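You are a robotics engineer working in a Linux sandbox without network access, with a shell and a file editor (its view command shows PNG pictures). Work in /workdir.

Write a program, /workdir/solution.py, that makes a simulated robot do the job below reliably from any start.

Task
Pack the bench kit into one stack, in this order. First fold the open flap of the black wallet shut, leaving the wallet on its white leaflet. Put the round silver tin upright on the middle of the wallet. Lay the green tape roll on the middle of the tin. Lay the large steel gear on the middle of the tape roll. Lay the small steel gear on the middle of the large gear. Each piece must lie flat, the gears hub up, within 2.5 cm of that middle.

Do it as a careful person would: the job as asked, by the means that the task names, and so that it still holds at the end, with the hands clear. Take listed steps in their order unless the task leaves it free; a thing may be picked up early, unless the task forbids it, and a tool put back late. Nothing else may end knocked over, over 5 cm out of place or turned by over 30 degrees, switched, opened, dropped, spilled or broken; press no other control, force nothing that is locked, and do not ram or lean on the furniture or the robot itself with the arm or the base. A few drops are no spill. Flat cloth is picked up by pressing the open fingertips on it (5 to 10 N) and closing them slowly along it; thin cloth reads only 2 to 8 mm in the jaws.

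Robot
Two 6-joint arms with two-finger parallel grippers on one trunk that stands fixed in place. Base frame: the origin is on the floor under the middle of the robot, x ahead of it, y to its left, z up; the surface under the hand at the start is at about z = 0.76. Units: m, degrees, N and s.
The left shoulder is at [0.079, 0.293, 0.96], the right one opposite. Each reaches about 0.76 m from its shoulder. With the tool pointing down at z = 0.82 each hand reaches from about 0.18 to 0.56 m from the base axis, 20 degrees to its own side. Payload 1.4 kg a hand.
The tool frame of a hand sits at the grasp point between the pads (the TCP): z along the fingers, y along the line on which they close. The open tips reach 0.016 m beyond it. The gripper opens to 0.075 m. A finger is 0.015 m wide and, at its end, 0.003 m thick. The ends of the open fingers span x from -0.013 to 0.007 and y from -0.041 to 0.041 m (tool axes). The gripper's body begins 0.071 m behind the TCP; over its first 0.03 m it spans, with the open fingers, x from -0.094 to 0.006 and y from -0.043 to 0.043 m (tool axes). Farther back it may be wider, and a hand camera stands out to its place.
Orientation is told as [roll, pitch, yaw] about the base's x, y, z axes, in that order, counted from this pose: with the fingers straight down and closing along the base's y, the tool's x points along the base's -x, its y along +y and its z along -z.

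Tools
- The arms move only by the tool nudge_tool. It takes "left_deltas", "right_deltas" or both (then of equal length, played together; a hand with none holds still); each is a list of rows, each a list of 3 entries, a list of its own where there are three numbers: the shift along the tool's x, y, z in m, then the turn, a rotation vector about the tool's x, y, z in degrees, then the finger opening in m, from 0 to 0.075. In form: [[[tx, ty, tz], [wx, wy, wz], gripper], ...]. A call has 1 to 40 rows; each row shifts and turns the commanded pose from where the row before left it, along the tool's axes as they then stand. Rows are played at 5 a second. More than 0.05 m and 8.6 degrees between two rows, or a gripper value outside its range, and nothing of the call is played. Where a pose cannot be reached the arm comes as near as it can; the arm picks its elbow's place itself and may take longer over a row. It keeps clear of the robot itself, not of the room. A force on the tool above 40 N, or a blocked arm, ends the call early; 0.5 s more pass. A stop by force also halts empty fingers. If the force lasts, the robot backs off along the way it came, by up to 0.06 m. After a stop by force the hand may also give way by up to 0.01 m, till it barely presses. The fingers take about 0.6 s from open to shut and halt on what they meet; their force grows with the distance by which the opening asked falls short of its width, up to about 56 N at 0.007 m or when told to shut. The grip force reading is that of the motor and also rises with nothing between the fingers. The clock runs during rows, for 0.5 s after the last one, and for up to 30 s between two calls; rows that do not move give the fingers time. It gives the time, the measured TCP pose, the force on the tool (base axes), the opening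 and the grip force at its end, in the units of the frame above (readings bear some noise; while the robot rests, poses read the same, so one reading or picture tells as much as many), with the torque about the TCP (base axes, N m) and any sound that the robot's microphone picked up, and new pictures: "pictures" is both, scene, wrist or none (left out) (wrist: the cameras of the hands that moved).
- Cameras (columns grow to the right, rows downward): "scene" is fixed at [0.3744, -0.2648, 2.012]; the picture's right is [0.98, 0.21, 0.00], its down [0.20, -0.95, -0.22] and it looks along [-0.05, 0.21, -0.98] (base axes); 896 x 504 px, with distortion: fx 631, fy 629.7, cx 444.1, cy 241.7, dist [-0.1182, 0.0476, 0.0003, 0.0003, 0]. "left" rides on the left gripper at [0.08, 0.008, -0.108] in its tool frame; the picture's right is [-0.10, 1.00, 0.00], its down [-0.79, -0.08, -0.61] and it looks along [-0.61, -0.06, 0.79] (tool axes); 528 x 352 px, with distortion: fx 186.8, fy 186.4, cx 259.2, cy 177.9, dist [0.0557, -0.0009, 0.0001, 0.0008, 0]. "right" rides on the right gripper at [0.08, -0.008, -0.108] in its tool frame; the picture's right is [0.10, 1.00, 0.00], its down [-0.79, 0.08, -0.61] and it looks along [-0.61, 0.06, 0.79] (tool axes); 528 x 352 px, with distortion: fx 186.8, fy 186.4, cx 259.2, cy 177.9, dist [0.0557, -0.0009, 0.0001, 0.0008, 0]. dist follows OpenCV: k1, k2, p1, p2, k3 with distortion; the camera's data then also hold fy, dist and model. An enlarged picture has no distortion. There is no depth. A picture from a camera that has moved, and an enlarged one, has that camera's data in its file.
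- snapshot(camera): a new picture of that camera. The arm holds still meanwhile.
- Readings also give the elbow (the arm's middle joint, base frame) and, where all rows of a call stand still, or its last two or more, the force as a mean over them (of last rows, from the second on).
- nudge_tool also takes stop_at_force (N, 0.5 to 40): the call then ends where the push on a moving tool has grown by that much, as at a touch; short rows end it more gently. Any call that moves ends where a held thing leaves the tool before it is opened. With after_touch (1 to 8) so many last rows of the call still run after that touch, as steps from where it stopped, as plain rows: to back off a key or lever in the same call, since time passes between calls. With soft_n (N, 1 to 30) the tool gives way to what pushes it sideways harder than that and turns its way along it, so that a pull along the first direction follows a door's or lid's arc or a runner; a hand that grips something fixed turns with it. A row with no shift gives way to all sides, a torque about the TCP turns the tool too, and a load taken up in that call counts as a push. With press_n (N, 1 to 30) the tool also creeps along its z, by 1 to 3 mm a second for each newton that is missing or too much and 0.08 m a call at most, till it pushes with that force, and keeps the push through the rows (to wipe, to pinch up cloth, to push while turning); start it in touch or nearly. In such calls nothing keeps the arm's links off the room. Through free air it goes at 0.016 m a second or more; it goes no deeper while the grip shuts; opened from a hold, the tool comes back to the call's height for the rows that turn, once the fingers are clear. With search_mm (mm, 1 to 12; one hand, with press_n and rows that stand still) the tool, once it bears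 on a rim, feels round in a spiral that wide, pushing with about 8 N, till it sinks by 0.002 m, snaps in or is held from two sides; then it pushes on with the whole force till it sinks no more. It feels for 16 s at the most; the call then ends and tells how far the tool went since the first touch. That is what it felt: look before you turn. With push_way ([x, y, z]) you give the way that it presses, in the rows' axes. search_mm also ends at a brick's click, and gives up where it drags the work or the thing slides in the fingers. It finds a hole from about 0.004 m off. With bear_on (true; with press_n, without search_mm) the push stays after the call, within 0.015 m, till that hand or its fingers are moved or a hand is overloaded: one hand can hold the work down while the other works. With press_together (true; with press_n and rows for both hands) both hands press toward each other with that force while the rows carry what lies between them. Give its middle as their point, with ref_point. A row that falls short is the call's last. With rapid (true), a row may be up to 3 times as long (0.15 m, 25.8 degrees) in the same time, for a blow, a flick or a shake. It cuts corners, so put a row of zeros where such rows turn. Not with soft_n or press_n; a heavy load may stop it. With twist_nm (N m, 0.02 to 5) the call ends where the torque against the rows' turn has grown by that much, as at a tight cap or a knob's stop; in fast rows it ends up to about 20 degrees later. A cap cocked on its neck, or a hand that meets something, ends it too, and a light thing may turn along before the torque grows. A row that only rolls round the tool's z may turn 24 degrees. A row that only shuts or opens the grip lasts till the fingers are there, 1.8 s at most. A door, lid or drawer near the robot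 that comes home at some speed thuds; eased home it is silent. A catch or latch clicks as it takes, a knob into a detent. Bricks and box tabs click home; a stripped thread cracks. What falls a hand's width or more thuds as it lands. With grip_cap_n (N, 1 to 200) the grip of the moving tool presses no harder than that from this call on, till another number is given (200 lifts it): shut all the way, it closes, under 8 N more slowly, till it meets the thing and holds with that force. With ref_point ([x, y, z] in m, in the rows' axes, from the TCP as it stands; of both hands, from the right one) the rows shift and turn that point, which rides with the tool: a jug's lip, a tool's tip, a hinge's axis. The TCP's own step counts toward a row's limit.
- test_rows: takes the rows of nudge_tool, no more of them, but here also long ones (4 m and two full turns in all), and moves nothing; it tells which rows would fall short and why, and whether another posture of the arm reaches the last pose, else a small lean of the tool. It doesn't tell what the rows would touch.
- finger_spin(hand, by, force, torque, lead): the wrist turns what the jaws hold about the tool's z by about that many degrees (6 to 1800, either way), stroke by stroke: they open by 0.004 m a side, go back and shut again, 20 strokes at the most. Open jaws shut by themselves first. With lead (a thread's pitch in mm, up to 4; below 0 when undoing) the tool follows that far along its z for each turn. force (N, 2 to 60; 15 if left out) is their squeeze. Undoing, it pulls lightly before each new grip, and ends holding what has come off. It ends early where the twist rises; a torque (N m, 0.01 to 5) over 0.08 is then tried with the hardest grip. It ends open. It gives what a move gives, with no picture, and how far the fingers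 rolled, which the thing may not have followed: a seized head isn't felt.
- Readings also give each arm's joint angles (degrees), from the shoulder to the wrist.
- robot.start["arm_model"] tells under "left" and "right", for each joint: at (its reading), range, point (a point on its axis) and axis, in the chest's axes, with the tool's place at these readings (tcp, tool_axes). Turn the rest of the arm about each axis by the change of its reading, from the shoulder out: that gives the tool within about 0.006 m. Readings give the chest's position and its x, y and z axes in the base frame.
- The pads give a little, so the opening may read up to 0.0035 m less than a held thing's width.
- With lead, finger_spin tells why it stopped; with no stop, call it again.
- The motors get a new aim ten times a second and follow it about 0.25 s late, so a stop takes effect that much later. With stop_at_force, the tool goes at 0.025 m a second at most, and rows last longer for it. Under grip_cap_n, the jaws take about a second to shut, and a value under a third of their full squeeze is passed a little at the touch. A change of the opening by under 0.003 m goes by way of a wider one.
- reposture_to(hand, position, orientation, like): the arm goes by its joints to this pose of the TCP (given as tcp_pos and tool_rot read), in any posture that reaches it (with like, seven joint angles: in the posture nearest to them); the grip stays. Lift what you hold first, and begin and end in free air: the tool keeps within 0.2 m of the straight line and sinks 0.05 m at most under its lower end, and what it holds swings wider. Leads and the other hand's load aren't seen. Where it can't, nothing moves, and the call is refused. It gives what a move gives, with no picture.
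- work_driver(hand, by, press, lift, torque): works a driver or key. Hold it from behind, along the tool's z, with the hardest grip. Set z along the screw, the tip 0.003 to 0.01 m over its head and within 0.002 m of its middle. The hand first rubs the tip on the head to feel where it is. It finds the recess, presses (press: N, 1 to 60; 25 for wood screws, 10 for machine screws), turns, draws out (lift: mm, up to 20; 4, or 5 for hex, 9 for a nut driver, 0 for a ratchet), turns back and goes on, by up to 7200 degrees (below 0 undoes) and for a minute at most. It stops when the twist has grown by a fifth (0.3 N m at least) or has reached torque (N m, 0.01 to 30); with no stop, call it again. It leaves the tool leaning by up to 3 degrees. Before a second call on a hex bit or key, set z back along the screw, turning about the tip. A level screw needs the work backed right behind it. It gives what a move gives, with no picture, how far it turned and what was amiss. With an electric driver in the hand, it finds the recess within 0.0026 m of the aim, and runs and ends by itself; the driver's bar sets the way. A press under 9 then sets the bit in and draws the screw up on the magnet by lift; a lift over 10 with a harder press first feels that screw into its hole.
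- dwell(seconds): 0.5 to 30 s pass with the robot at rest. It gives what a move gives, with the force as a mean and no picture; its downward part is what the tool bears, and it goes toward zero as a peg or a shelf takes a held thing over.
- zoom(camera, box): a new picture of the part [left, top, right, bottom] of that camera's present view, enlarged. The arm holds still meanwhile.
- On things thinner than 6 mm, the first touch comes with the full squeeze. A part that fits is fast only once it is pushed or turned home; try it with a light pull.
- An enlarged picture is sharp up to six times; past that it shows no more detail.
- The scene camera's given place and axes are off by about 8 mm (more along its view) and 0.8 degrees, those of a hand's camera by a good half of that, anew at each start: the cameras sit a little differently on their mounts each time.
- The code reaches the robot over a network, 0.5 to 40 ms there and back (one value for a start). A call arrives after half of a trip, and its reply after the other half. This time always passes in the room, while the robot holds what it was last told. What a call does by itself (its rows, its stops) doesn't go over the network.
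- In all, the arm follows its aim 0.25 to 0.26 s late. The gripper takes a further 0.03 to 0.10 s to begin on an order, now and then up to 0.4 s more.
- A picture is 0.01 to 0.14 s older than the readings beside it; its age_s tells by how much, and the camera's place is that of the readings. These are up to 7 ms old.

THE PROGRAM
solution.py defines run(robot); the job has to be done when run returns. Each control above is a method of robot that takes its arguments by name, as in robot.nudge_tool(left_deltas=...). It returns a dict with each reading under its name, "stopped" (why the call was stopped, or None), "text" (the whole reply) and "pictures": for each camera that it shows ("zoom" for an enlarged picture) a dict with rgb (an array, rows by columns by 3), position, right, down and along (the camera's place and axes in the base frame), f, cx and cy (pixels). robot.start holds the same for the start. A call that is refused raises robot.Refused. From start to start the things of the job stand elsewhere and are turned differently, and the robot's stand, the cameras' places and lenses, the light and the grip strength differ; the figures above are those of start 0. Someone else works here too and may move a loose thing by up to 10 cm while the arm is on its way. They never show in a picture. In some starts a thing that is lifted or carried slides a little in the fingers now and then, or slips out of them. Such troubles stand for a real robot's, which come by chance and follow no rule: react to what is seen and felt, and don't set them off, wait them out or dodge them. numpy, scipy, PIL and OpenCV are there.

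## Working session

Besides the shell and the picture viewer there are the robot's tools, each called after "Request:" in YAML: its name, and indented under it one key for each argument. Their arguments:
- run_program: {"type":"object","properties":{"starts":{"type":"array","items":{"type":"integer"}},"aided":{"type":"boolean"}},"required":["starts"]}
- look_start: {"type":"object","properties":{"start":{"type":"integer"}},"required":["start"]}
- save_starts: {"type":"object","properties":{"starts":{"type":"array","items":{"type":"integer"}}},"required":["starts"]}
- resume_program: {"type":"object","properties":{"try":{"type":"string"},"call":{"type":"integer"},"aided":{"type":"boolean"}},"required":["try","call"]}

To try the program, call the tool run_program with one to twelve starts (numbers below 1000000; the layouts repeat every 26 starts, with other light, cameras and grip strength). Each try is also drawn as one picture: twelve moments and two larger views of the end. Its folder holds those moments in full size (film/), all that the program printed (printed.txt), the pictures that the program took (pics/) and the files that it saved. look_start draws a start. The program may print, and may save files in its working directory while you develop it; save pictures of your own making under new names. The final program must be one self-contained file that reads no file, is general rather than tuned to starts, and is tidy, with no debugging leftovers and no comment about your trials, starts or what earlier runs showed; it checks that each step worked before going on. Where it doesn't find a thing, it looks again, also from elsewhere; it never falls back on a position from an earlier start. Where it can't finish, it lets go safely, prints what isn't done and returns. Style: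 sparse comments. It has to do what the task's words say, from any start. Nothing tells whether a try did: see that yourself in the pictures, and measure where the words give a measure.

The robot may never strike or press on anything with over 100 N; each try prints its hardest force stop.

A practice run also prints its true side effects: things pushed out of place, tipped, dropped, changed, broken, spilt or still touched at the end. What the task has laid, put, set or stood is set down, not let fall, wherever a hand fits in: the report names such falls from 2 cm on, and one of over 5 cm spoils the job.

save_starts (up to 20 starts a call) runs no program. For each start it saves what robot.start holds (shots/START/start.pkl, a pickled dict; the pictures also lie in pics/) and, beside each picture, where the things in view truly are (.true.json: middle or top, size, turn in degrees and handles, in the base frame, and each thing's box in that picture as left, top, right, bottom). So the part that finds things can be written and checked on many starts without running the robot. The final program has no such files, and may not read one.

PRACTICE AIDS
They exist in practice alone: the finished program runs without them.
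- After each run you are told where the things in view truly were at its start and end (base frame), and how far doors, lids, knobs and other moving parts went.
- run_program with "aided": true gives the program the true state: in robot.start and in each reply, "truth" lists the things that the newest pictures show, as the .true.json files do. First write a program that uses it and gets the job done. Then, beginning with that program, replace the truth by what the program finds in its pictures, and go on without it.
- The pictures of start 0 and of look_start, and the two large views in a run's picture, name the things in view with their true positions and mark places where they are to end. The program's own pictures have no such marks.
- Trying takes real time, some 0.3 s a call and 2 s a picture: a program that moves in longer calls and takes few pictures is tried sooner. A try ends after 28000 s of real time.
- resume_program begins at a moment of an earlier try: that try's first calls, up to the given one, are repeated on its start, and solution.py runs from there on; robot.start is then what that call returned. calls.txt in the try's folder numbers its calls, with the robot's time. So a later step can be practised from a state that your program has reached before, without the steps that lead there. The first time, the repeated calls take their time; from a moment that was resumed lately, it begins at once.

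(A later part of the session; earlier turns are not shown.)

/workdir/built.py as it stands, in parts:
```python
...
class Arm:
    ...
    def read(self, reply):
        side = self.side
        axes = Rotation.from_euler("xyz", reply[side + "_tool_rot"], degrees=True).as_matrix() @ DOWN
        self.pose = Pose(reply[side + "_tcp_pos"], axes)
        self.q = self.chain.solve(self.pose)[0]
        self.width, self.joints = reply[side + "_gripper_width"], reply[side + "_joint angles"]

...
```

```bash
cd /workdir && ls runs | tail -30; grep -n -E "PLAN" runs/045_start145/log.txt; awk '/PLAN large/{f=1} f' runs/045_start145/log.txt | head -120 | cut -c1-200
```

```text
038_start142
038_start143
038_start144
038_start145
038_start146
038_start147
038_start148
038_start149
038_start150
038_start151
038_start152
038_start153
039_start145
040_start114
040_start145
042_start145
043_start145
044_start145
045_start114
045_start144
045_start145
045_start154
045_start155
045_start156
045_start157
045_start158
045_start159
045_start160
045_start161
045_start162
86:PLAN silver tin left 0.0 42 42
134:PLAN green tape roll right 0.0 42 42
170:PLAN large gear right 0.0 42 42
PLAN large gear right 0.0 42 42
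         move [ 0.3  2.  -2.2] [-0.1 -0.7  0.8]  lag [-0.02  0.23  0.42 -0.19] lead [ 0.2   0.62  0.34 -0.2 ] room 59
         move [ 0.7 -1.7  0.5] [-0.3 -0.1  0.6]  lag [-0.12  0.49  0.28 -0.03] lead [-0.2   0.64  0.19 -0.1 ] room 59
         move [-2.1  1.1 -1.3] [ 0.4 -0.5  1. ]  lag [ 0.07  0.73 -0.07 -0.06] lead [ 0.2   0.66  0.34 -0.2 ] room 59
         move [-1.3 -2.2 -1.6] [0.9 0.3 1.6]  lag [ 0.01  0.72 -0.93  0.36] lead [-0.2   0.68 -0.34  0.01] room 59
         move [-0.1  1.3  1.6] [ 0.9 -0.2  1. ]  lag [ 0.06  0.73  0.47 -0.68] lead [ 0.2   0.68  0.34 -0.2 ] room 53
see large gear 0.669 off [ -1.5   4.  -11.2] lean [-1.2  2.2]
         move [-1.4  0.1 -0.7] [ 1.4 -0.3  1.3]  lag [ 0.22  0.7   0.17 -0.47] lead [ 0.2   0.74  0.34 -0.2 ] room 58
see large gear 0.776 off [-1.  -1.2  1. ] lean [-1.1  2.4]
         nudge [-0.3  0.2 -0.8] [ 1.5 -0.3  1.5]  lag [-0.34  0.62  0.21 -0.47] lead [-0.2   0.74  0.6  -0.89] room 58
         nudge [0.4 0.2 0.6] [ 1.5 -0.3  1.5] c lag [-0.36  0.73  0.36 -0.66] lead [-0.26  0.74  0.66 -0.96] room 58
      lower 7.2(-0.8) 0.6(0.6) [0.4 0.2]
at grip [0.441 0.164 0.631] [-3.   0.   4.1]
gripped 50.8
         move [-4.8  0.  -3.4] [ 3.2 -0.3  2.7]  lag [ 0.1  -1.04 -0.16 -1.55] lead [ 0.2  -0.73 -0.34  0.2 ] room 58
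         move [ -4.   -3.1 -10.9] [4.6 0.8 4.8]  lag [ 0.15  0.31 -1.08 -0.79] lead [ 0.2   0.98 -0.34  0.2 ] room 39
see large gear 0.63 off [ 2.7  1.6 -0.4] lean [-0.3  1.5]
see green tape roll 0.916 off [-2.6 -0.3 -9.2] lean [-0.9  1.5]
drift right [-3.6 -7.  -0. ]
place 0 miss [ 21.3  13.4 -46.4] tip [-0.575  0.021]
         move [ 0.1  0.3 -6. ] [4.6 0.7 6.9]  lag [ 0.03 -0.4   1.51 -1.94] lead [ 0.2   1.03  0.34 -0.2 ] room 25
see large gear 0.667 off [-2.1 -0.9  0.5] lean [-2.   3.6]
see green tape roll 0.852 off [-1.  -0.5  1.6] lean [-0.8  1.7]
place 1 miss [ 1.6  0.3 -9.6] tip [ 1.3 -1.9]
         nudge [ 2.9 -1.4 -1.8] [3.6 1.2 7.6]  lag [-0.09  0.41  1.1  -1.23] lead [-0.2   1.05  1.49 -1.35] room 20
see large gear 0.717 off [-0.77  -0.148  0.365] lean [-2.5  4.4]
see green tape roll 0.922 off [-6.5 -6.2 -0.1] lean [-1.3  2.3]
place 2 miss [-8.1 -4.4 -0.9] tip [ 1.2 -2.1]
         move [-1.9 -1.  -2.2] [4.2 1.5 8. ]  lag [-0.21 -1.99  0.87 -1.91] lead [-0.19 -1.02  0.34 -0.2 ] room 28
see large gear 0.665 off [ 0.983  0.222 -0.411] lean [-2.1  4.2]
see green tape roll 0.913 off [-5.1 -1.2  0.9] lean [-1.2  1.9]
place 3 miss [ -3.8  -0.3 -13.5] tip [ 1.  -2.3]
         nudge [0.8 1.6 6.4] [4.  0.9 5.9]  lag [ 0.02 -1.73  0.44 -1.15] lead [ 0.2  -2.18  1.49 -1.35] room 27
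         rest [ 0.1 -0.1 -1. ]
         nudge [ 0.7 -1.2  7.3] [3.7 1.4 3.8]  lag [-0.13  0.09  0.59 -1.7 ] lead [-0.2  -0.66  1.49 -1.35] room 26
see large gear 0.682 off [-0.121 -0.407  0.313] lean [-2.5  5. ]
see green tape roll 0.886 off [-0.101 -0.245 -0.442] lean [-1.2  2. ]
place 4 miss [-0.3  1.5 -9.9] tip [ 1.2 -3.1]
         nudge [ 1.7  1.9 -1.6] [3.1 0.7 4.4]  lag [ 0.04  0.91  0.59 -0.64] lead [ 0.2   1.03  1.49 -1.35] room 25
see large gear 0.747 off [-0.59  -0.475 -0.   ] lean [-2.7  5. ]
see green tape roll 0.927 off [-17.   -3.3   0.4] lean [-1.4  2.1]
         move [-1.8 -2.5 -5.7] [3.8 1.6 6.3]  lag [-0.06 -1.61  0.16 -1.38] lead [-0.14 -0.98  0.34 -0.2 ] room 39
see large gear 0.643 off [ 1.9  1.3 -0.5] lean [-0.17   0.786]
see green tape roll 0.945 off [-34.3 -15.5  -7.2] lean [-1.   1.7]
drift right [-35.2 -21.   -0. ]
place 5 miss [-11.7  -1.8 -50.9] tip [-0.836  0.927]
         move [-2.8 -0.4 -2.5] [4.7 1.7 7.2]  lag [ 0.09  0.35  0.35 -1.68] lead [ 0.2   0.97  0.34 -0.2 ] room 46
see large gear 0.679 off [-1.3 -0.6  0.3] lean [-2.   3.9]
see green tape roll 0.87 off [-1.1  1.6 -0.2] lean [-1.3  1.9]
place 6 miss [  3.6   3.1 -14.6] tip [ 0.7 -2. ]
         nudge [ 4.3  1.4 -2. ] [3.2 1.2 7.9]  lag [ 0.2   0.01 -0.42 -0.89] lead [ 0.2   0.98 -0.34 -1.35] room 40
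         nudge [ 0.5  0.1 -0.2] [3.1 1.2 8. ]  lag [ 0.22 -1.27  0.38 -0.56] lead [ 0.26 -0.99  1.49 -1.35] room 39
see large gear 0.751 off [-0.368 -0.521  0.717] lean [-2.6  5. ]
see green tape roll 0.891 off [-3.  -1.8  1.4] lean [-1.8  2.9]
place 7 miss [-2.4 -1.  -1.2] tip [ 0.8 -2.1]
         move [ 4.5  2.8 10.5] [3.1 1.2 8. ] c lag [ 0.17 -1.18  1.2  -0.64] lead [ 0.2  -0.97  0.34 -0.2 ] room 44
         move [4.  2.4 9.4] [1.7 0.3 5.9]  lag [ 0.14 -0.69 -0.03  0.94] lead [ 0.2  -0.93  0.34  0.2 ] room 50
         move [ 0.1 -0.1 -1.1] [-0.   0.   0.4]  lag [-0.2   0.46 -0.42  0.23] lead [-0.2   0.61 -0.34  0.2 ] room 4
         move [-1.4 -0.4 -0.4] [0.5 0.2 0.5]  lag [-0.38  0.42 -0.03 -0.68] lead [-0.2   0.75 -0.34 -0.2 ] room 11
         move [-1.5  1.2 -2.8] [ 1.  -0.2  1.5]  lag [ 0.31  1.18 -1.84  0.93] lead [ 0.2   0.61 -0.34  0.2 ] room 4
         move [-1.5 -0.1  0.2] [ 1.5 -0.2  1.5]  lag [ 0.28  0.81 -0.73 -0.47] lead [ 0.2   0.75 -0.34 -0.2 ] room 11
         move [ 0.3  0.4 -2.4] [ 1.4 -0.4  2.3]  lag [ 0.55 -0.74 -0.45  0.5 ] lead [ 0.2  -0.63  0.34  0.2 ] room 4
         move [-1.9  0.9  1.5] [ 2.1 -0.7  1.8]  lag [ 0.68  0.61 -0.28 -0.8 ] lead [ 0.2   0.77 -0.34 -0.2 ] room 11
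         move [ 0.4  1.8 -2.1] [-0.2 -0.6  0.7]  lag [-0.43  0.24 -0.39  0.42] lead [-0.2   0.61 -0.34  0.2 ] room 4
         move [-1.3 -0.  -0.4] [ 0.3 -0.6  0.9]  lag [-0.37  0.61 -0.4  -0.3 ] lead [-0.2   0.75 -0.34 -0.2 ] room 11
         move [-0.8  2.1 -1.5] [ 0.6 -1.3  1.4]  lag [-0.78  0.32 -1.04  0.5 ] lead [-0.2   0.22 -0.34  0.2 ] room 4
         move [-1.1 -0.8 -1.1] [ 1.  -1.   1.8]  lag [-0.28  0.56 -0.63 -0.41] lead [-0.2   0.76 -0.34 -0.2 ] room 11
         move [0.  2.  0.6] [ 1.  -1.7  1.6]  lag [-0.67 -0.07 -0.65  0.28] lead [-0.2  -0.63  0.34 -0.04] room 4
         move [-0.4 -0.6 -0.3] [ 1.1 -1.5  1.7]  lag [-0.32  0.9  -0.98 -0.09] lead [-0.2   0.77 -0.34 -0.2 ] room 11
FAILED the wallet was not found
         move [-1.   1.2 -3.1] [ 0.3 -0.4  1.1]  lag [-0.2   0.92 -1.46  0.71] lead [-0.2   0.61 -0.34  0.2 ] room 4
         move [-1.7 -0.6 -0.3] [ 0.9 -0.2  1.2]  lag [-0.37  0.41 -0.16 -0.74] lead [-0.2   0.75 -0.34 -0.2 ] room 11
         move [-1.1 -0.3  2.6] [ 1.3 -0.1  0.3]  lag [ 0.25 -0.14 -0.6   0.08] lead [ 0.2  -0.61 -0.34  0.2 ] room 4
         move [-0.9 -0.2 -1.2] [ 1.6 -0.   0.7]  lag [ 0.07  0.98 -1.02 -0.15] lead [ 0.2   0.75 -0.34 -0.2 ] room 11
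         move [0.7 0.5 0.4] [ 1.4 -0.2  0.6]  lag [ 0.41 -0.27 -0.88  0.58] lead [ 0.2  -0.63 -0.34  0.2 ] room 4
         move [-1.9 -1.1 -2. ] [2.1 0.2 1.3]  lag [ 0.37  1.46 -1.96  0.43] lead [ 0.2   0.77 -0.34 -0.2 ] room 11
         move [-1.2 -1.1 -0.4] [0.4 0.4 0.1]  lag [ 0.17  0.83 -0.7  -0.05] lead [ 0.2   0.61 -0.34  0.01] room 4
         move [-0.2  1.2 -1.6] [ 0.5 -0.   0.7]  lag [-0.2   0.27 -0.03 -0.52] lead [-0.11  0.75 -0.34 -0.2 ] room 11
         move [3.3 0.6 1. ] [-0.7 -0.2  0.4]  lag [-0.3  -1.12  1.01 -0.17] lead [-0.2  -0.62  0.34 -0.2 ] room 4
         move [-0.7 -0.4 -1.8] [-0.4 -0.1  1. ]  lag [-0.16  0.45 -0.4  -0.24] lead [-0.2   0.76 -0.34 -0.2 ] room 11
         move [-0.7  1.4 -2.3] [-0.2 -0.6  1.8]  lag [-0.39  0.73 -1.25  0.62] lead [-0.2   0.63 -0.34  0.2 ] room 4
         move [-2.1  0.3 -0.5] [ 0.5 -0.7  2. ]  lag [-0.16  0.67 -0.72 -0.41] lead [-0.2   0.77 -0.34 -0.2 ] room 11
FAILED the wallet was not found
         move [ 0.5  0.6 -0.5] [-0.2 -0.2  0.2]  lag [ 0.28  0.86 -0.77  0.59] lead [ 0.2   0.61 -0.34  0.2 ] room 4
         move [-2.4  1.4 -1.7] [ 0.7 -0.7  0.8]  lag [ 0.12  1.13 -1.33  0.01] lead [ 0.2   0.75 -0.34 -0.2 ] room 11
         move [-0.5 -0.5  1.7] [ 0.8 -0.5  0.2]  lag [-0.13 -0.09 -0.77  0.41] lead [-0.2  -0.61 -0.34  0.2 ] room 4
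         move [-1.3  1.5 -1.4] [ 1.3 -1.1  0.7]  lag [-0.01  0.89 -0.91 -0.27] lead [-0.2   0.75 -0.34 -0.2 ] room 11
         move [ 0.6 -1.1 -0. ] [ 1.1 -0.7  0.7]  lag [-0.2  -0.73 -0.38  0.04] lead [-0.2  -0.63 -0.34  0.2 ] room 4
         move [-1.3  0.8 -0. ] [ 1.5 -1.   0.7]  lag [ 0.16  0.47 -0.06 -0.78] lead [-0.2   0.77 -0.34 -0.2 ] room 11
         move [-1.2  1.8 -1.1] [ 0.4 -0.6  0.4]  lag [-0.57  0.55 -0.53 -0.05] lead [-0.2   0.61 -0.34 -0.2 ] room 4
         move [-1.8  0.5 -0. ] [ 1.  -0.8  0.4]  lag [-0.43  0.47 -0.01 -0.75] lead [-0.2   0.75 -0.34 -0.2 ] room 11
         move [2.1 0.9 1.3] [ 0.3 -1.1 -0. ]  lag [-0.52 -0.88  0.87 -0.15] lead [-0.2  -0.62  0.34  0.01] room 4
         move [-0.4 -2.1 -0.9] [ 0.5 -0.3  0.3]  lag [-0.09  0.46 -0.09 -0.65] lead [-0.2   0.76 -0.34 -0.2 ] room 11
         move [0.4 0.1 1.2] [ 0.3 -0.4 -0.1]  lag [-0.36 -0.45  0.32 -0.17] lead [-0.2  -0.63  0.34 -0.2 ] room 4
         move [-0.5 -1.5 -0.9] [0.5 0.1 0.2]  lag [ 0.    0.62 -0.3  -0.29] lead [-0.2   0.77 -0.34 -0.2 ] room 11
FAILED the wallet was not found
         move [-2.5 -0.7  0.3] [ 0.9  0.3 -0.1]  lag [-0.53  0.52  0.53 -0.7 ] lead [-0.2   0.61  0.34 -0.2 ] room 4
         move [ 0.3  1.9 -0.3] [ 0.8 -0.4  0. ]  lag [-0.15  0.47  0.04 -0.89] lead [-0.2   0.75 -0.34 -0.2 ] room 11
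         move [ 2.9 -1.1  0.6] [-0.2 -0.  -0.2]  lag [-0.22 -1.07  1.04 -0.34] lead [-0.2  -0.61  0.34 -0.2 ] room 4
         move [-1.9  1.9 -1.7] [ 0.4 -0.7  0.4]  lag [ 0.02  0.75 -0.69 -0.35] lead [-0.2   0.75 -0.34 -0.2 ] room 11
         move [-2.5  0.4 -0.2] [ 1.3 -0.8  0.5]  lag [ 0.58 -0.73 -0.13 -0.28] lead [ 0.2  -0.63 -0.1   0.2 ] room 4
         move [-1.8 -1.2 -2.4] [ 1.9 -0.4  1.4]  lag [ 0.38  1.25 -1.71  0.29] lead [ 0.2   0.77 -0.34 -0.2 ] room 11
         rest [-0.9  0.9 -0.6]
         move [ 0.3  1.9 -1.1] [-0.1 -0.7  0.4]  lag [-0.01 -0.08  0.89 -0.49] lead [ 0.2   0.58  0.34 -0.2 ] room 4
         move [ 0.   1.6 -0.3] [-0.1 -1.2  0.5]  lag [-0.43  0.15  0.38 -0.52] lead [-0.2   0.75 -0.34 -0.2 ] room 11
         move [-1.6 -0.9 -2.6] [ 0.4 -0.9  1.4]  lag [-0.27  0.61 -1.08  0.34] lead [-0.2   0.62 -0.34  0.2 ] room 4
         move [-1.1  0.7 -0. ] [ 0.8 -1.1  1.4]  lag [-0.05  0.54 -0.35 -0.57] lead [ 0.2   0.76 -0.34 -0.2 ] room 11
         move [-0.2  0.  -0.6] [ 0.9 -1.1  1.7]  lag [ 0.07 -0.63 -0.15  0.19] lead [ 0.2  -0.63  0.34  0.2 ] room 4
         move [-1.9 -1.4 -0.2] [ 1.6 -0.6  1.7]  lag [ 0.02  0.69 -0.64 -0.51] lead [-0.17  0.77 -0.34 -0.2 ] room 11
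FAILED the wallet was not found
         move [-1.3  1.3  0.1] [ 0.4 -0.4 -0. ]  lag [ 0.23  0.52  0.48 -0.75] lead [ 0.2   0.61  0.34 -0.2 ] room 4
         move [-2.8 -0.  -0.2] [ 1.4 -0.4  0.1]  lag [-0.05  0.93 -0.63 -0.58] lead [ 0.2   0.75 -0.34 -0.2 ] room 11
         move [2.4 0.4 1.5] [ 0.6 -0.6 -0.5]  lag [ 0.37 -0.74  0.83 -0.36] lead [ 0.2  -0.61  0.34 -0.2 ] room 4
         move [ 0.4 -0.1 -2.1] [ 0.5 -0.6  0.3]  lag [ 0.27  0.57 -0.44 -0.21] lead [ 0.2   0.75 -0.34 -0.2 ] room 11
         move [-1.4 -1.9 -1.9] [0.9 0.1 1. ]  lag [ 0.16  0.94 -1.24  0.39] lead [ 0.2   0.63 -0.34  0.2 ] room 4
         move [-1.6  1.2 -1.3] [ 1.5 -0.3  1.4]  lag [ 0.17  0.65 -0.69 -0.34] lead [-0.2   0.77 -0.34 -0.2 ] room 11
         move [-0.4  0.8  0.8] [ 0.1 -0.3 -0.3]  lag [-0.24 -0.63  0.54 -0.29] lead [-0.2  -0.61  0.34 -0.2 ] room 4
         move [-0.6 -0.  -0.4] [ 0.3 -0.3 -0.1]  lag [-0.33  0.41  0.14 -0.73] lead [-0.2   0.75 -0.34 -0.2 ] room 11
         move [ 0.3 -0.5  0.9] [ 0.2 -0.1 -0.4]  lag [-0.2  -0.69  0.66 -0.46] lead [-0.2  -0.62  0.34 -0.2 ] room 4
         move [-2.4  1.5 -2. ] [ 1.1 -0.6  0.3]  lag [-0.05  1.07 -1.16 -0.09] lead [ 0.2   0.76 -0.34 -0.2 ] room 11
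```

```bash
cd /workdir && ls runs/045_start145 | head -80; ls runs/045_start145/film; cat mont.py; cat dbg.py
```

```text
calls.txt
d01_scene.jpg
d02_hand.jpg
d03_hand.jpg
d04_hand.jpg
d05_peekoutside.jpg
d06_peekunder.jpg
d07_peekleave.jpg
d08_scene.jpg
d09_hand.jpg
d10_scene.jpg
d11_hand.jpg
d12_scene.jpg
d13_piece.jpg
d14_piece.jpg
d15_piece.jpg
d16_hand.jpg
d17_piece.jpg
d18_hand.jpg
d19_piece.jpg
d20_hand.jpg
d21_piece.jpg
d22_hand.jpg
d23_piece.jpg
d24_hand.jpg
d25_piece.jpg
d26_hand.jpg
d27_scene.jpg
d28_stack.jpg
d29_piece.jpg
d30_piece.jpg
d31_piece.jpg
d32_piece.jpg
d33_piece.jpg
d34_piece.jpg
d35_piece.jpg
d36_piece.jpg
d37_scene.jpg
d38_stack.jpg
d39_piece.jpg
d40_piece.jpg
d41_piece.jpg
d42_piece.jpg
d43_piece.jpg
d44_piece.jpg
d45_piece.jpg
d46_piece.jpg
d47_piece.jpg
d48_piece.jpg
d49_piece.jpg
d50_piece.jpg
d51_piece.jpg
d52_piece.jpg
d53_piece.jpg
d54_piece.jpg
d55_piece.jpg
d56_piece.jpg
d57_piece.jpg
d58_piece.jpg
film
film.png
log.txt
pics
printed.txt
r01_scene.pkl
r02_hand.pkl
r03_hand.pkl
r04_hand.pkl
r08_scene.pkl
r09_hand.pkl
r10_scene.pkl
r11_hand.pkl
r12_scene.pkl
r13_piece.pkl
r14_piece.pkl
r15_piece.pkl
r16_hand.pkl
r17_piece.pkl
r18_hand.pkl
r19_piece.pkl
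00_0s.png
01_73s.png
02_149s.png
03_280s.png
04_485s.png
05_575s.png
06_665s.png
07_785s.png
08_902s.png
09_962s.png
10_1021s.png
11_1082s.png
import sys
from PIL import Image, ImageDraw
def montage(files,out,cols=2,w=None,label=True):
    ims=[Image.open(f).convert('RGB') if isinstance(f,str) else Image.fromarray(f) for f in files]
    if w: ims=[i.resize((w,int(i.height*w/i.width)),Image.LANCZOS) for i in ims]
    W=max(i.width for i in ims);H=max(i.height for i in ims)
    M=Image.new('RGB',(W*cols,H*((len(ims)+cols-1)//cols)))
    for k,i in enumerate(ims):
        if label and isinstance(files[k],str): ImageDraw.Draw(i).text((2,2),files[k].split('/')[-1],fill=(255,255,0))
        M.paste(i,((k%cols)*W,(k//cols)*H))
    M.save(out)
if __name__=='__main__':
    montage(sys.argv[3:],'m.png',int(sys.argv[1]),int(sys.argv[2]) or None)
import pickle, numpy as np, os
from PIL import Image
np.set_printoptions(suppress=True, linewidth=200)
COUNT=[0]; LAST={}
def log(*a):
    print(*[np.round(x, 3 if np.abs(x).max() < 1 else 1) if isinstance(x, (np.ndarray, float)) else x for x in a], flush=True)
def record(kind, robot, view, guess, shape, seen, *more):
    from t_fit import draw
    from vis import Pose
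    COUNT[0]+=1
    Image.fromarray(draw(view, shape, seen)).save(f"d{COUNT[0]:02d}_{kind}.jpg", quality=88)
    view.__dict__.pop('edges',None)
    pickle.dump((kind,view,guess,getattr(shape,'name',None),seen,more), open(f"r{COUNT[0]:02d}_{kind}.pkl","wb"))
def peek(eyes, spot, tag=''):
    COUNT[0]+=1
    Image.fromarray(eyes.zoom("scene", eyes.scene, spot, 0.15).rgb).save(f"d{COUNT[0]:02d}_peek{tag}.jpg", quality=88)
FAILS=[0]
def fail(error):
    log("FAILED",error); FAILS[0]+=1
    if FAILS[0]>=LIMIT[0]: raise KeyError('too many failures')
LIMIT=[12]
def tamper(home):
    from vis import Pose, turn, UP
    for spot,by,spin in TAMPER:
        if not hasattr(home,'tampered') and np.linalg.norm(home.pos[:2]-spot)<0.035:
            home=Pose(home.pos+by,turn(np.radians(spin)*UP)@home.axes); home.tampered=1; log("TAMPERED",np.array(by))
    return home
TAMPER=[]
```

```bash
cd /workdir && awk '/PLAN large/{f=1} f' runs/045_start114/log.txt | head -75 | cut -c1-170; echo ------; awk '/PLAN small/{f=1} f' runs/045_start157/log.txt | head -75 | cut -c1-170
```

```text
PLAN large gear right 0.0 30 30
         move [-0.8  0.7 -2.4] [ 0.3 -0.2  0.9]  lag [-0.26  0.15  0.56 -0.62] lead [ 0.04  0.6   0.34 -0.2 ] room 62
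         move [-0.4 -0.7  0.9] [0.4 0.  0.5]  lag [-0.29  0.49  0.69 -0.83] lead [-0.2   0.63  0.34 -0.2 ] room 62
         move [-0.7 -0.3  1.2] [0.6 0.1 0.1]  lag [-0.35  0.8   0.4  -0.6 ] lead [-0.2   0.66  0.34 -0.2 ] room 62
         move [-0.7 -1.  -0.2] [0.9 0.4 0.2]  lag [-0.19  0.51  0.73 -1.14] lead [-0.2   0.66  0.34 -0.2 ] room 57
see large gear 0.755 off [-13.1  -6.7 -15.4] lean [-3.5  4.9]
         move [-2.7  0.9 -1.3] [1.8 0.1 0.6]  lag [ 0.04  0.85 -0.2  -0.15] lead [ 0.2   0.73  0.34 -0.2 ] room 63
         nudge [-1.2 -0.6 -1.7] [2.2 0.3 1.2]  lag [-0.22  0.64 -0.73  0.17] lead [-0.2   0.73 -0.34  0.2 ] room 64
see large gear 0.833 off [-0.1 -1.5  3. ] lean [-3.6  5.1]
         nudge [ 0.  -1.8 -0.8] [2.2 1.  1.5]  lag [-0.01  0.63  0.05 -0.44] lead [-0.2   0.73  0.34 -0.33] room 63
         nudge [-1.6 -0.6 -0.4] [2.2 1.  1.5] c lag [ 0.19  0.79  0.3  -1.16] lead [ 0.2   0.73  0.83 -1.03] room 64
      lower 7.2(-0.8) -0.4(-0.4) [-1.6 -0.6]
at grip [-1.6 -0.6 -0.4] [-1.7 -1.6  4. ]
gripped 50.8
         move [-1.1 -0.5 -2. ] [2.6 1.2 2.2]  lag [ 0.21 -1.24 -0.17 -0.61] lead [ 0.2  -0.73 -0.34  0.2 ] room 64
         move [-3.4 -1.5 -8. ] [3.8 1.7 4.3]  lag [ 0.1   0.27 -0.73 -0.8 ] lead [ 0.2   0.98 -0.34  0.2 ] room 25
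see large gear 0.68 off [-1.6 -0.6 -0.6] lean [-0.642  0.48 ]
see green tape roll 0.923 off [ -8.   -7.2 -12.4] lean [-4.   4.5]
drift right [18.1 -0.  -0. ]
place 0 miss [  5.4   1.3 -53.3] tip [-3.3  4. ]
         rest [-0.5 -0.1 -1.8]
         move [ 1.7  1.7 13.8] [3.2 1.1 2.2]  lag [ 0.11  0.39 -0.31 -0.64] lead [ 0.2  -1.03  0.34 -0.2 ] room 11
see large gear 0.732 off [-0.077 -0.18   0.305] lean [-4.1  4.3]
see green tape roll 0.92 off [5.6 2.5 3.8] lean [-4.   4.8]
place 1 miss [  3.8   0.6 -26.7] tip [0.174 0.479]
         rest [-0.2  0.4  6.6]
         move [ 2.   0.  11.8] [2.5 1.1 0.1]  lag [-0.19  0.9  -1.37  0.12] lead [-0.2  -1.04  0.34 -0.2 ] room 6
see large gear 0.723 off [-0.209  0.025  0.17 ] lean [-3.7  4.5]
see green tape roll 0.925 off [6.7 1.8 1.3] lean [-3.8  4.8]
place 2 miss [  4.6   1.5 -27.1] tip [-0.162  0.349]
         rest [1.4 0.7 2.1]
         move [-1.3 -1.5 -0.5] [2.9 1.6 0.3]  lag [-0.13 -0.96  0.25 -1.27] lead [-0.2  -1.04  0.34 -0.2 ] room 5
see large gear 0.766 off [-0.328 -0.06  -0.04 ] lean [-3.6  4.7]
see green tape roll 0.935 off [1.8 0.8 0.1] lean [-3.9  5.1]
place 3 miss [  3.9   2.5 -16. ] tip [-0.254  0.318]
         rest [ 4.1  2.5 15.4]
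         nudge [-2.   0.8 -6.4] [3.6 1.3 2.4]  lag [-0.01  1.43 -2.36  0.65] lead [ 0.2   1.06 -0.34  0.2 ] room 2
         rest [11.8  6.2 10.9]
         nudge [ 6.2  2.8 -1.3] [1.5 0.3 2.9]  lag [-0.21  1.38 -1.93  3.27] lead [-0.2   1.06 -0.34  0.2 ] room -1
see large gear 0.792 off [0.355 0.202 0.172] lean [-3.2  3.9]
   poor 0.5
see green tape roll 0.712 off [18.5  7.7  0.2] lean [ -1.2 -12.4]
         TEXT stopped in row 25 (right hand): the arm was blocked; the commanded pose is now the measured one
STOP 432.4 0.0505
         move [-3.2 -1.8 -6.7] [1.1 0.6 2.1]  lag [ 0.03 -1.43 -0.75 -0.12] lead [-0.02 -0.95 -0.34  0.2 ] room 29
         move [-5.6 -2.5 -3. ] [3.1 1.5 3.2]  lag [-0.2   0.42 -0.19 -0.92] lead [-0.2   0.72  0.34 -0.2 ] room 64
         nudge [ 0.7  2.1 -2. ] [2.8 0.8 3.9]  lag [-0.01 -0.04 -0.33 -1.28] lead [ 0.19  0.73 -0.34 -1.35] room 64
         nudge [-0.3 -0.1 -1. ] [2.9 0.8 4.2]  lag [-0.26  0.3   0.2  -0.87] lead [-0.2   0.74  0.74 -1.35] room 65
         nudge [-2.6 -1.2  0.9] [2.9 0.8 4.2] c lag [-0.23  0.89  0.17 -0.97] lead [-0.22  0.74  1.3  -1.35] room 65
         nudge [4.6 2.6 5. ] [2.9 0.8 4.2] c lag [-0.05  1.04 -0.29 -0.94] lead [ 0.06  0.99 -0.34 -1.35] room 65
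      stall 15.0(-2.0) 7.0(-1.0) 0.9(0.9) 0.9(5.0) 0.9(4.0) [4.1 3. ]
         move [4.1 0.8 3. ] [2.9 0.8 4.2] c lag [-0.24 -1.05  0.52 -0.01] lead [-0.2  -0.73  0.34 -0.2 ] room 64
         move [5.  0.6 5.5] [1.2 0.6 2.3]  lag [-0.16 -0.46  0.16  0.8 ] lead [-0.2  -0.69  0.34  0.2 ] room 61
FAILED the right arm did not get through (stopped in row 25 (right hand): the arm was blocked; the commanded pose is now the measured one)
         move [0.9 1.  1. ] [1.2 0.6 2.3] c lag [ 0.06 -0.66 -0.65  0.57] lead [ 0.2  -0.65 -0.34  0.2 ] room 53
scene wallet 0.703 [ 0.532 -0.189  0.771] yaw -179.0 angle 0.0
stacked? large gear 0.298 [ 23.8 -27.7  46.7]
stacked? green tape roll 0.294 [-33.9  21.5  27.7]
stacked? silver tin 0.391 [-21.  -17.5   0. ]
closer silver tin [ 0.575 -0.024  0.78 ] 0.485
closer silver tin [ 0.583 -0.009  0.759] 0.476
closer silver tin [0.602 0.008 0.756] 0.474
closer silver tin [ 0.583 -0.01   0.761] 0.479
         move [1.3 0.6 0.1] [-0.5 -0.2 -0. ]  lag [ 0.48  0.04  0.39 -0.36] lead [ 0.2   0.61 -0.34  0.2 ] room 4
         move [ 0.7  1.  -1.6] [-0.7 -0.5  0.5]  lag [ 0.48  0.23  0.06 -0.58] lead [ 0.2   0.75 -0.34 -0.2 ] room 11
closer silver tin [ 0.512 -0.032  0.761] 0.567
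         move [0.2 0.  2. ] [-0.8 -0.5 -0.1]  lag [-0.14 -0.73  0.82 -0.36] lead [-0.2  -0.62  0.34 -0.2 ] room 4
         move [-1.4  1.  -1.3] [-0.3 -0.9  0.3]  lag [ 0.11  0.68 -0.5  -0.27] lead [-0.2   0.76 -0.34 -0.2 ] room 11
closer silver tin [0.587 0.227 0.762] 0.424
         move [-0.3 -0.1 -0.4] [-0.2 -0.9  0.5]  lag [ 0.32 -1.19  0.85 -0.26] lead [ 0.2  -0.63  0.34  0.2 ] room 4
         move [ 0.4 -0.7 -0.6] [-0.3 -0.6  0.7]  lag [ 0.18 -0.14  0.76 -1.09] lead [ 0.2   0.77 -0.34 -0.2 ] room 11
closer silver tin [0.49  0.57  0.759] 0.262
         move [ 0.3  0.3 -2.6] [-0.1 -0.1  0.9]  lag [-0.26  0.32 -0.61  0.36] lead [-0.2   0.61 -0.34  0.2 ] room 4
         move [-2.4  0.5 -2. ] [ 0.7 -0.3  1.6]  lag [-0.47  0.61 -0.8  -0.2 ] lead [-0.2   0.75 -0.34 -0.2 ] room 11
closer silver tin [ 0.577 -0.028  0.76 ] 0.681
------
PLAN small gear left -60.0 48 52
         move [-0.1  0.1 -4.3] [ 0.1 -0.   1.5]  lag [ 0.08  0.19  0.17 -0.18] lead [ 0.2   0.63  0.34 -0.2 ] room 42
         move [-0.3  1.7 -0.4] [ 0.2 -0.6  1.6]  lag [-0.04  0.86 -0.96  0.62] lead [-0.2   0.66 -0.34  0.02] room 42
         move [-2.1 -1.9 -0.5] [0.9 0.  1.8]  lag [ 0.03  0.75 -0.89  0.38] lead [ 0.2   0.68 -0.34  0.2 ] room 42
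         move [0.9 0.2 0.1] [ 0.6 -0.1  1.8]  lag [-0.17  0.57 -0.58  0.14] lead [-0.2   0.7  -0.34 -0.2 ] room 42
         move [-1.  -0.6 -0.1] [0.9 0.2 1.8]  lag [-0.01  0.53  0.17 -0.23] lead [ 0.08  0.7   0.34 -0.2 ] room 42
see small gear 0.692 off [ 4.  -1.7  4.8] lean [-1.8 -2.9]
         move [-0.7  0.6  0.6] [ 1.2 -0.   1.6]  lag [ 0.13  0.6   0.46 -0.81] lead [ 0.2   0.69  0.34 -0.2 ] room 41
see small gear 0.79 off [-0.672  0.187  0.747] lean [-1.9 -2.8]
         nudge [-0.1 -0.4 -0.8] [1.2 0.1 1.9]  lag [ 0.25  0.59 -0.06  0.27] lead [ 0.2   0.69  0.86 -1.28] room 41
         nudge [-1.1  1.4  0.4] [1.2 0.1 1.9] c lag [-0.01  0.64  0.14 -0.6 ] lead [-0.2   0.71  0.34 -0.28] room 41
      lower 7.2(-0.8) 0.4(0.4) [-1.1  1.4]
at grip [-1.1  1.4  0.4] [-3.6 -1.   3.1]
gripped 38.6
         move [-1.4  0.7 -1.3] [ 1.7 -0.2  2.3]  lag [ 0.12 -1.12 -0.36 -0.31] lead [ 0.02 -0.69 -0.34  0.2 ] room 41
         move [-2.5  0.4 -7.6] [ 2.6 -0.3  4.4]  lag [ 0.14  0.51 -0.77 -0.77] lead [ 0.2   1.01 -0.34 -0.2 ] room 37
see small gear 0.691 off [-1.5  0.6 -0.1] lean [-0.6 -2.3]
see large gear 0.651 off [ 0.5 -3.7  4.1] lean [-0.4 -1.2]
drift left [-5.1 -4.4  0. ]
place 0 miss [ 35.4 -19.2 -38.6] tip [0.3 1.1]
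         move [ -3.2   1.2 -13.5] [ 3.7 -0.7  6.5]  lag [ 0.09 -0.4  -0.33 -0.83] lead [ 0.2   0.64  0.34 -0.2 ] room 9
see small gear 0.778 off [-0.453 -0.205 -0.026] lean [0.14  0.918]
see large gear 0.713 off [1.1 1.8 1.2] lean [-0.6 -1.1]
place 1 miss [ 5.4  0.5 -2. ] tip [-0.7 -2. ]
         move [-0.4  1.5 -5.7] [ 3.8 -1.2  8. ]  lag [-0.17  1.09 -2.19  0.55] lead [-0.2   1.1  -0.34  0.2 ] room 8
see small gear 0.765 off [ 0.016  0.128 -0.009] lean [-0.11   0.312]
see large gear 0.73 off [ 1.4  3.2 -0.7] lean [-0.5 -1.1]
place 2 miss [  2.1   1.4 -11.8] tip [-0.4 -1.4]
         nudge [ 5.9 -3.5 -2.4] [ 1.7 -0.   8. ]  lag [-0.28 -0.84  3.01 -0.92] lead [-0.2   1.11  1.49 -1.35] room 6
see small gear 0.777 off [ 0.169 -0.427  0.366] lean [-0.247  0.194]
see large gear 0.734 off [-6.6  2.2 -0. ] lean [-0.352 -0.673]
place 3 miss [-12.5   6.1   0.1] tip [-0.105 -0.867]
         move [-3.  -0.4 -1.6] [2.8 0.1 8. ]  lag [ 0.03 -1.58  0.01 -0.91] lead [ 0.2  -1.09  0.34 -0.2 ] room 11
see small gear 0.758 off [-0.059 -0.043 -0.531] lean [0.073 0.88 ]
see large gear 0.693 off [-15.9  -2.5   0.9] lean [-0.3 -1.2]
         move [-2.3  0.3 -2.4] [ 3.6 -0.   8. ]  lag [ 0.02 -1.64  0.31 -1.44] lead [ 0.2  -1.01  0.34 -0.2 ] room 37
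see small gear 0.669 off [-0.109  0.313  0.251] lean [-1.2 -1.9]
see large gear 0.665 off [-19.6   0.6   5. ] lean [-0.6 -1.3]
drift left [-26.4  -3.    0. ]
place 4 miss [ 15.3 -14.6 -42.6] tip [0.644 0.58 ]
         move [-2.   1.  -3.8] [ 4.3 -0.4  8. ]  lag [ 0.04  0.73 -0.71 -0.52] lead [ 0.2   1.06  0.34 -0.2 ] room 22
see small gear 0.75 off [ 0.09  -0.062  0.199] lean [0.025 0.356]
see large gear 0.735 off [ 0.6  1.1 -0.9] lean [-0.4 -1.1]
place 5 miss [  3.1  -0.2 -14.1] tip [-0.4 -1.4]
         nudge [ 3.5 -0.7  0.8] [ 3.1 -0.1  7.7]  lag [-0.27  0.83 -1.41 -0.24] lead [-0.2   1.07 -0.34 -1.35] room 19
         nudge [-0.5 -1.  -0.6] [3.2 0.2 8. ]  lag [-0.03 -1.4   0.72 -1.16] lead [ 0.2  -1.07  1.49 -1.35] room 19
see small gear 0.784 off [-0.081 -0.028  0.177] lean [0.5 1.2]
see large gear 0.72 off [-1.8  0.   1. ] lean [-0.5 -1. ]
place 6 miss [-0.94   0.951 -0.4  ] tip [-1.  -2.2]
         move [ 1.8 -1.6  3.5] [3.2 0.2 8. ] c lag [-0.07 -1.35  0.05  0.07] lead [ 0.13 -1.06  0.34 -0.2 ] room 20
         move [ 4.6 -1.7  7.5] [1.6 0.8 5.9]  lag [-0.1  -1.28  0.46  0.34] lead [ 0.01 -1.02  0.34 -0.2 ] room 27
scene wallet 0.945 [ 0.619 -0.046  0.771] yaw -74.0 angle 0.0
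stacked? small gear 0.85 [ 9.8 -1.4 62.7]
      on large gear 0.864 [ 0.7 -0.6 16. ]
The wallet is shut and all four pieces are stacked on it.
Not done: keeping the wallet in its place on the leaflet (it has slid 6 cm).
```

```bash
cd /workdir && python3 mont.py 4 480 runs/045_start145/d37_scene.jpg runs/045_start145/d{42,44,46,48,50,52,54,56,58}_piece.jpg runs/045_start145/film/03_280s.png runs/045_start145/film/04_485s.png
```

```text
(no output)
```

View /workdir/m.png

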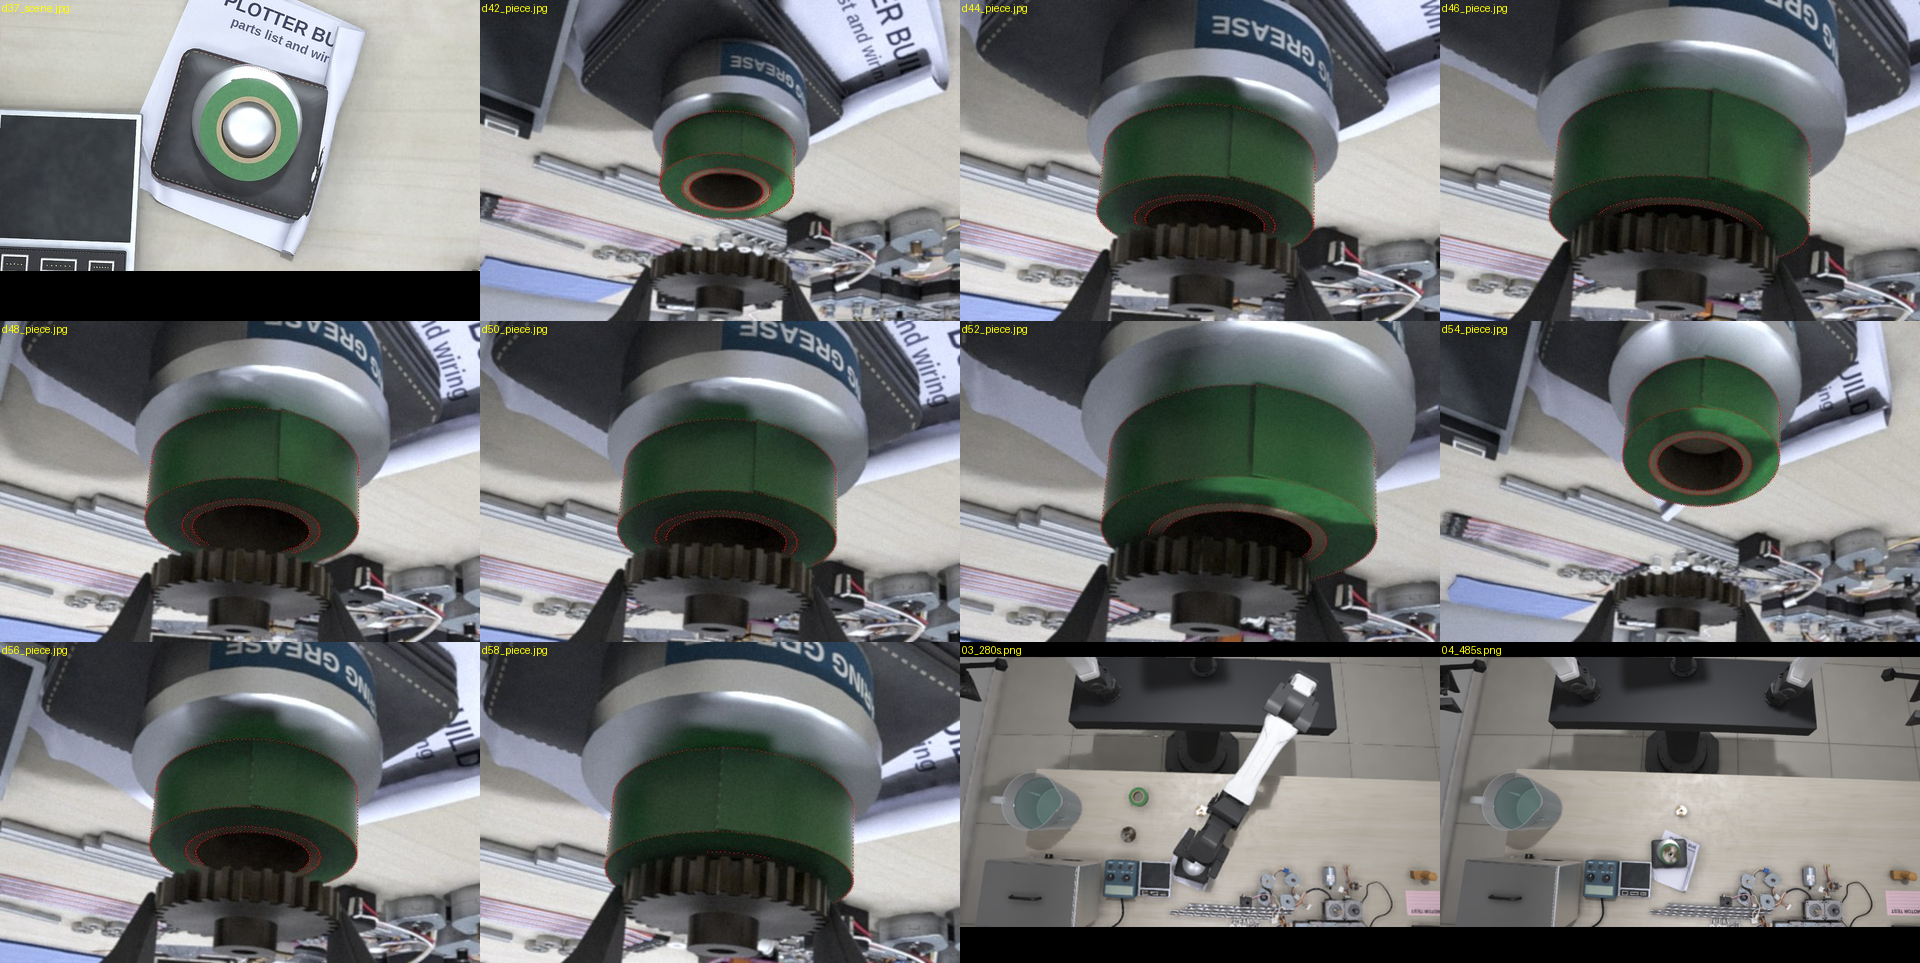

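```bash
cd /workdir && cat > t_slide.py <<'EOF'
import glob,re,sys,numpy as np
np.set_printoptions(suppress=True, linewidth=200)
for d in sorted(glob.glob(sys.argv[1])):
    try: L=open(d+'/log.txt').read().splitlines()
    except: continue
    out=[];last=None;plan='-';n=0
    for l in L:
        if l.startswith('PLAN'): plan=l.split()[-6 if 'roll' in l else -5][:4]+':'+l.split()[-4][0]+l.split()[-1]; n=0
        if l.startswith('place'): n+=1
        m=re.match(r'scene wallet (\S+) \[(.*)\] yaw (\S+) angle (\S+)',l)
        if m and float(m[4])<1:
            p=np.array(m[2].split(),float);y=float(m[3])
            if last is None: out.append('(%.2f %.2f y%4.0f)'%(p[0],p[1],y))
            elif plan!='-':
                dd=(p-last[0])*1e3
                out.append('%s n%d[%3.0f %3.0f %3.0f]'%(plan,n,dd[0],dd[1],(y-last[1]+180)%360-180))
            last=(p,y)
    print(d[5:8],d.split('start')[1],*out[:7])
EOF
python3 t_slide.py 'runs/03[68]*'; python3 t_slide.py 'runs/045*'
```

```text
036 107 (0.63 -0.07 y -78) tin:r42 n3[  0   1   0] tape:r39 n3[  0   0  -0] gear:r45 n3[  1  -1   0] gear:r39 n3[  1   0   1]
036 108 (0.39 -0.05 y 155) tin:l24 n3[ -1   0  -0] tape:r24 n3[  0   0   0] gear:r45 n3[ -2  -1   0] gear:r21 n3[  0   0   0]
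036 110 (0.45 0.49 y  75) tin:l15 n0[  0   0   0] tin:l18 n3[  1   0  -0] tape:l24 n3[  0   0   0] gear:l24 n4[-12   0   3] gear:l21 n3[ -7   0   2]
036 112 (0.48 -0.14 y -82) tin:l30 n3[ -1   1  -0] tape:r24 n3[  0   0   0] gear:r24 n0[  0   0   0] gear:r24 n0[  0   0   0] gear:r24 n0[  4   0   2] gear:r24 n0[  8   2   4]
036 114 (0.50 -0.05 y-166) tin:r33 n3[  3  -8   6] tape:r30 n6[  0   0   1] gear:r33 n12[ -4   0  -2] gear:r33 n3[  0   0   0]
036 122 (0.59 -0.05 y -86) tin:r39 n3[  1   1   0] tape:r36 n0[  0   0   0] tape:r36 n3[ -3   1  -0] gear:l39 n0[  0   0   0] gear:r39 n3[ -1  -1  -0] gear:r39 n3[  0   1  -0]
036 124 (0.66 0.01 y -22) tin:l39 n5[ -1   0  -1] tape:r48 n3[  0   0   0] gear:r48 n3[ -1  -1  -2] gear:l42 n3[  0   0  -0]
036 127 (0.58 0.01 y  16) tin:l27 n3[  0   0  -0] tape:r27 n4[  0  -1  -0] gear:r27 n6[  0   0   0] gear:r24 n5[  0   1   0]
036 128 (0.56 -0.02 y 140) tin:r42 n3[  0   0   0] tape:r42 n3[  0   0   0] gear:r42 n3[ -5  -2   2] gear:r42 n3[  0   0   0]
036 129 (0.60 0.01 y-107) tin:l39 n5[ -1   0  -0] tape:l48 n3[  0   0   0] gear:l42 n6[ -1   1  -0] gear:l39 n3[ -1  -1   1]
038 142 (0.53 -0.04 y -46) tin:l24 n3[  0   0   0] tape:r24 n3[  0  -1   0] gear:r39 n4[ -1  -1   1] gear:l24 n3[  0   0   0]
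038 143 (0.54 0.02 y  99) tin:l39 n3[  3   2  -2] tape:r48 n3[  0   0   0] gear:r39 n0[  0   0   0] gear:r33 n0[  0   0   0] gear:r33 n5[ -2  -2  -4] gear:r30 n3[ -1   0   0]
038 144 (0.58 -0.04 y  44) tin:r30 n3[ -1  -1   0] tape:r39 n3[  0   1  -0] gear:r27 n3[ -2   1  -2] gear:r27 n3[  1   1   1]
038 145 (0.63 0.05 y  76) tin:l42 n12[ -1  -1  -1] tin:l48 n11[  0   2   2] tape:r42 n4[  1   0   0] gear:r42 n3[  0   0   0] gear:r42 n3[  0   0   0]
038 146 (0.58 0.00 y -64) tin:l30 n3[  0  -1  -0] tape:l30 n3[  0  -1   0] gear:r39 n3[ -1  -1  -1] gear:l33 n3[ -5  -1  -4]
038 147 (0.64 0.06 y   3) tin:l36 n3[  0  -1  -0] tape:l36 n3[  0   1  -0] gear:l45 n3[  1  -1  -2] gear:l39 n3[ -1   1  -0]
038 148 (0.57 -0.03 y -96) tin:r45 n3[  0  -1   0] tape:l42 n0[  0   0   0] tape:r42 n4[  1   1  -1] gear:l39 n3[ -3  -1   2] gear:l36 n4[  0  -1   1]
038 149 (0.65 0.07 y  16) tin:l33 n3[  0   0   0] tape:r45 n0[  0   0   0] tape:r48 n3[  0   0   0] gear:r48 n0[  0   0   0] gear:r48 n5[ -2  -2   0] gear:l36 n3[ -4  -5   1]
038 150 (0.66 0.01 y -25) tin:l39 n3[  0  -1  -0] tape:l39 n3[  0   0   0] gear:r48 n3[  0  -1  -1] gear:l42 n9[  0   0  -0]
038 151 (0.63 -0.04 y  35) tin:r39 n3[ -2  -2  -2] tape:r36 n3[  0   0   0] gear:r33 n0[  0   1   0] gear:r33 n3[  0  -1   0] gear:r36 n3[  1   0  -0]
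038 152 (0.48 -0.08 y -86) tin:l27 n3[ -1   0  -0] tape:r24 n3[  0   0   0] gear:r24 n3[  0   0   1] gear:r24 n3[  1   0   1]
038 153 (0.56 -0.01 y  18) tin:l27 n3[  1   0  -0] tape:r24 n3[  0   0   0] gear:r33 n3[  0   0  -0] gear:l30 n0[  0   0   0] gear:l30 n5[  1   0   0]
045 114 (0.49 -0.05 y-164) tin:r30 n5[  0   0   0] tape:r30 n3[  0   0   0] gear:r30 n4[ 37 -136 -15] gear:r30 n4[  1   2  -1] tin:r42 n0[  0   0   0] tin:r39 n0[  0   0   0]
045 144 (0.58 -0.04 y  44) tin:r33 n3[  0   0  -0] tape:r39 n3[  0   0  -0] gear:r24 n3[ -1   0  -0] gear:r24 n3[  1   1  -0]
045 145 (0.62 0.05 y  76) tin:l42 n6[  0   0  -0] tape:r42 n3[  0   0   0]
045 154 (0.58 -0.01 y 147) tin:r42 n3[ -1   0   0] tape:r45 n3[  0   0  -0] gear:r45 n0[  0   0   0] gear:r45 n5[ -4  -3   3] gear:r42 n3[ -1  -1  -1]
045 155 (0.58 -0.00 y-111) tin:l39 n4[  0  -1   0] tape:l48 n3[  0  -1  -0] gear:l42 n3[ -1   0  -1] gear:l39 n0[  0   0   0] gear:l39 n3[ -1   0  -0]
045 156 (0.56 0.02 y  91) tin:l39 n3[  1   1  -1] tape:r33 n3[  0   1  -0] gear:r39 n3[ -2  -1  -2] gear:r30 n3[ -1   1   1]
045 157 (0.68 -0.04 y -76) tin:l50 n7[  2   1   1] tape:l52 n5[  0   0  -0] gear:r33 n0[  0   0   0] gear:l54 n3[ -2   1   1] gear:l52 n7[-60  -9   0]
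045 158 (0.54 -0.08 y -60) tin:l27 n3[ -1   0  -0] tape:r27 n3[  1  -1   0] gear:r24 n3[  1   0   0] gear:r24 n3[  3   3   3]
045 159 (0.61 -0.06 y -90) tin:r42 n3[  0  -1  -0] tape:l42 n3[  0   0   0] gear:r45 n3[  0  -1  -0] gear:r45 n0[  0   0   0] gear:r45 n5[ -1   0  -1]
045 160 (0.40 -0.08 y 150) tin:l30 n3[  0   0  -0] tape:r24 n3[ -1   0  -0] gear:r48 n3[  0   0  -0] gear:r21 n5[ -1   0   0]
045 161 (0.64 -0.08 y -20) tin:l48 n3[ -1  -3  -0] tape:r33 n5[  3   6   2] gear:r33 n5[ -2  -1   3] gear:r30 n0[  0   0   0] gear:r33 n3[  1   0   0]
045 162 (0.46 0.47 y  70) tin:l15 n3[  0   1  -0] tape:l24 n3[  0   0   0] gear:l24 n3[  0   1  -0] gear:l21 n3[ -1   1   0]
```

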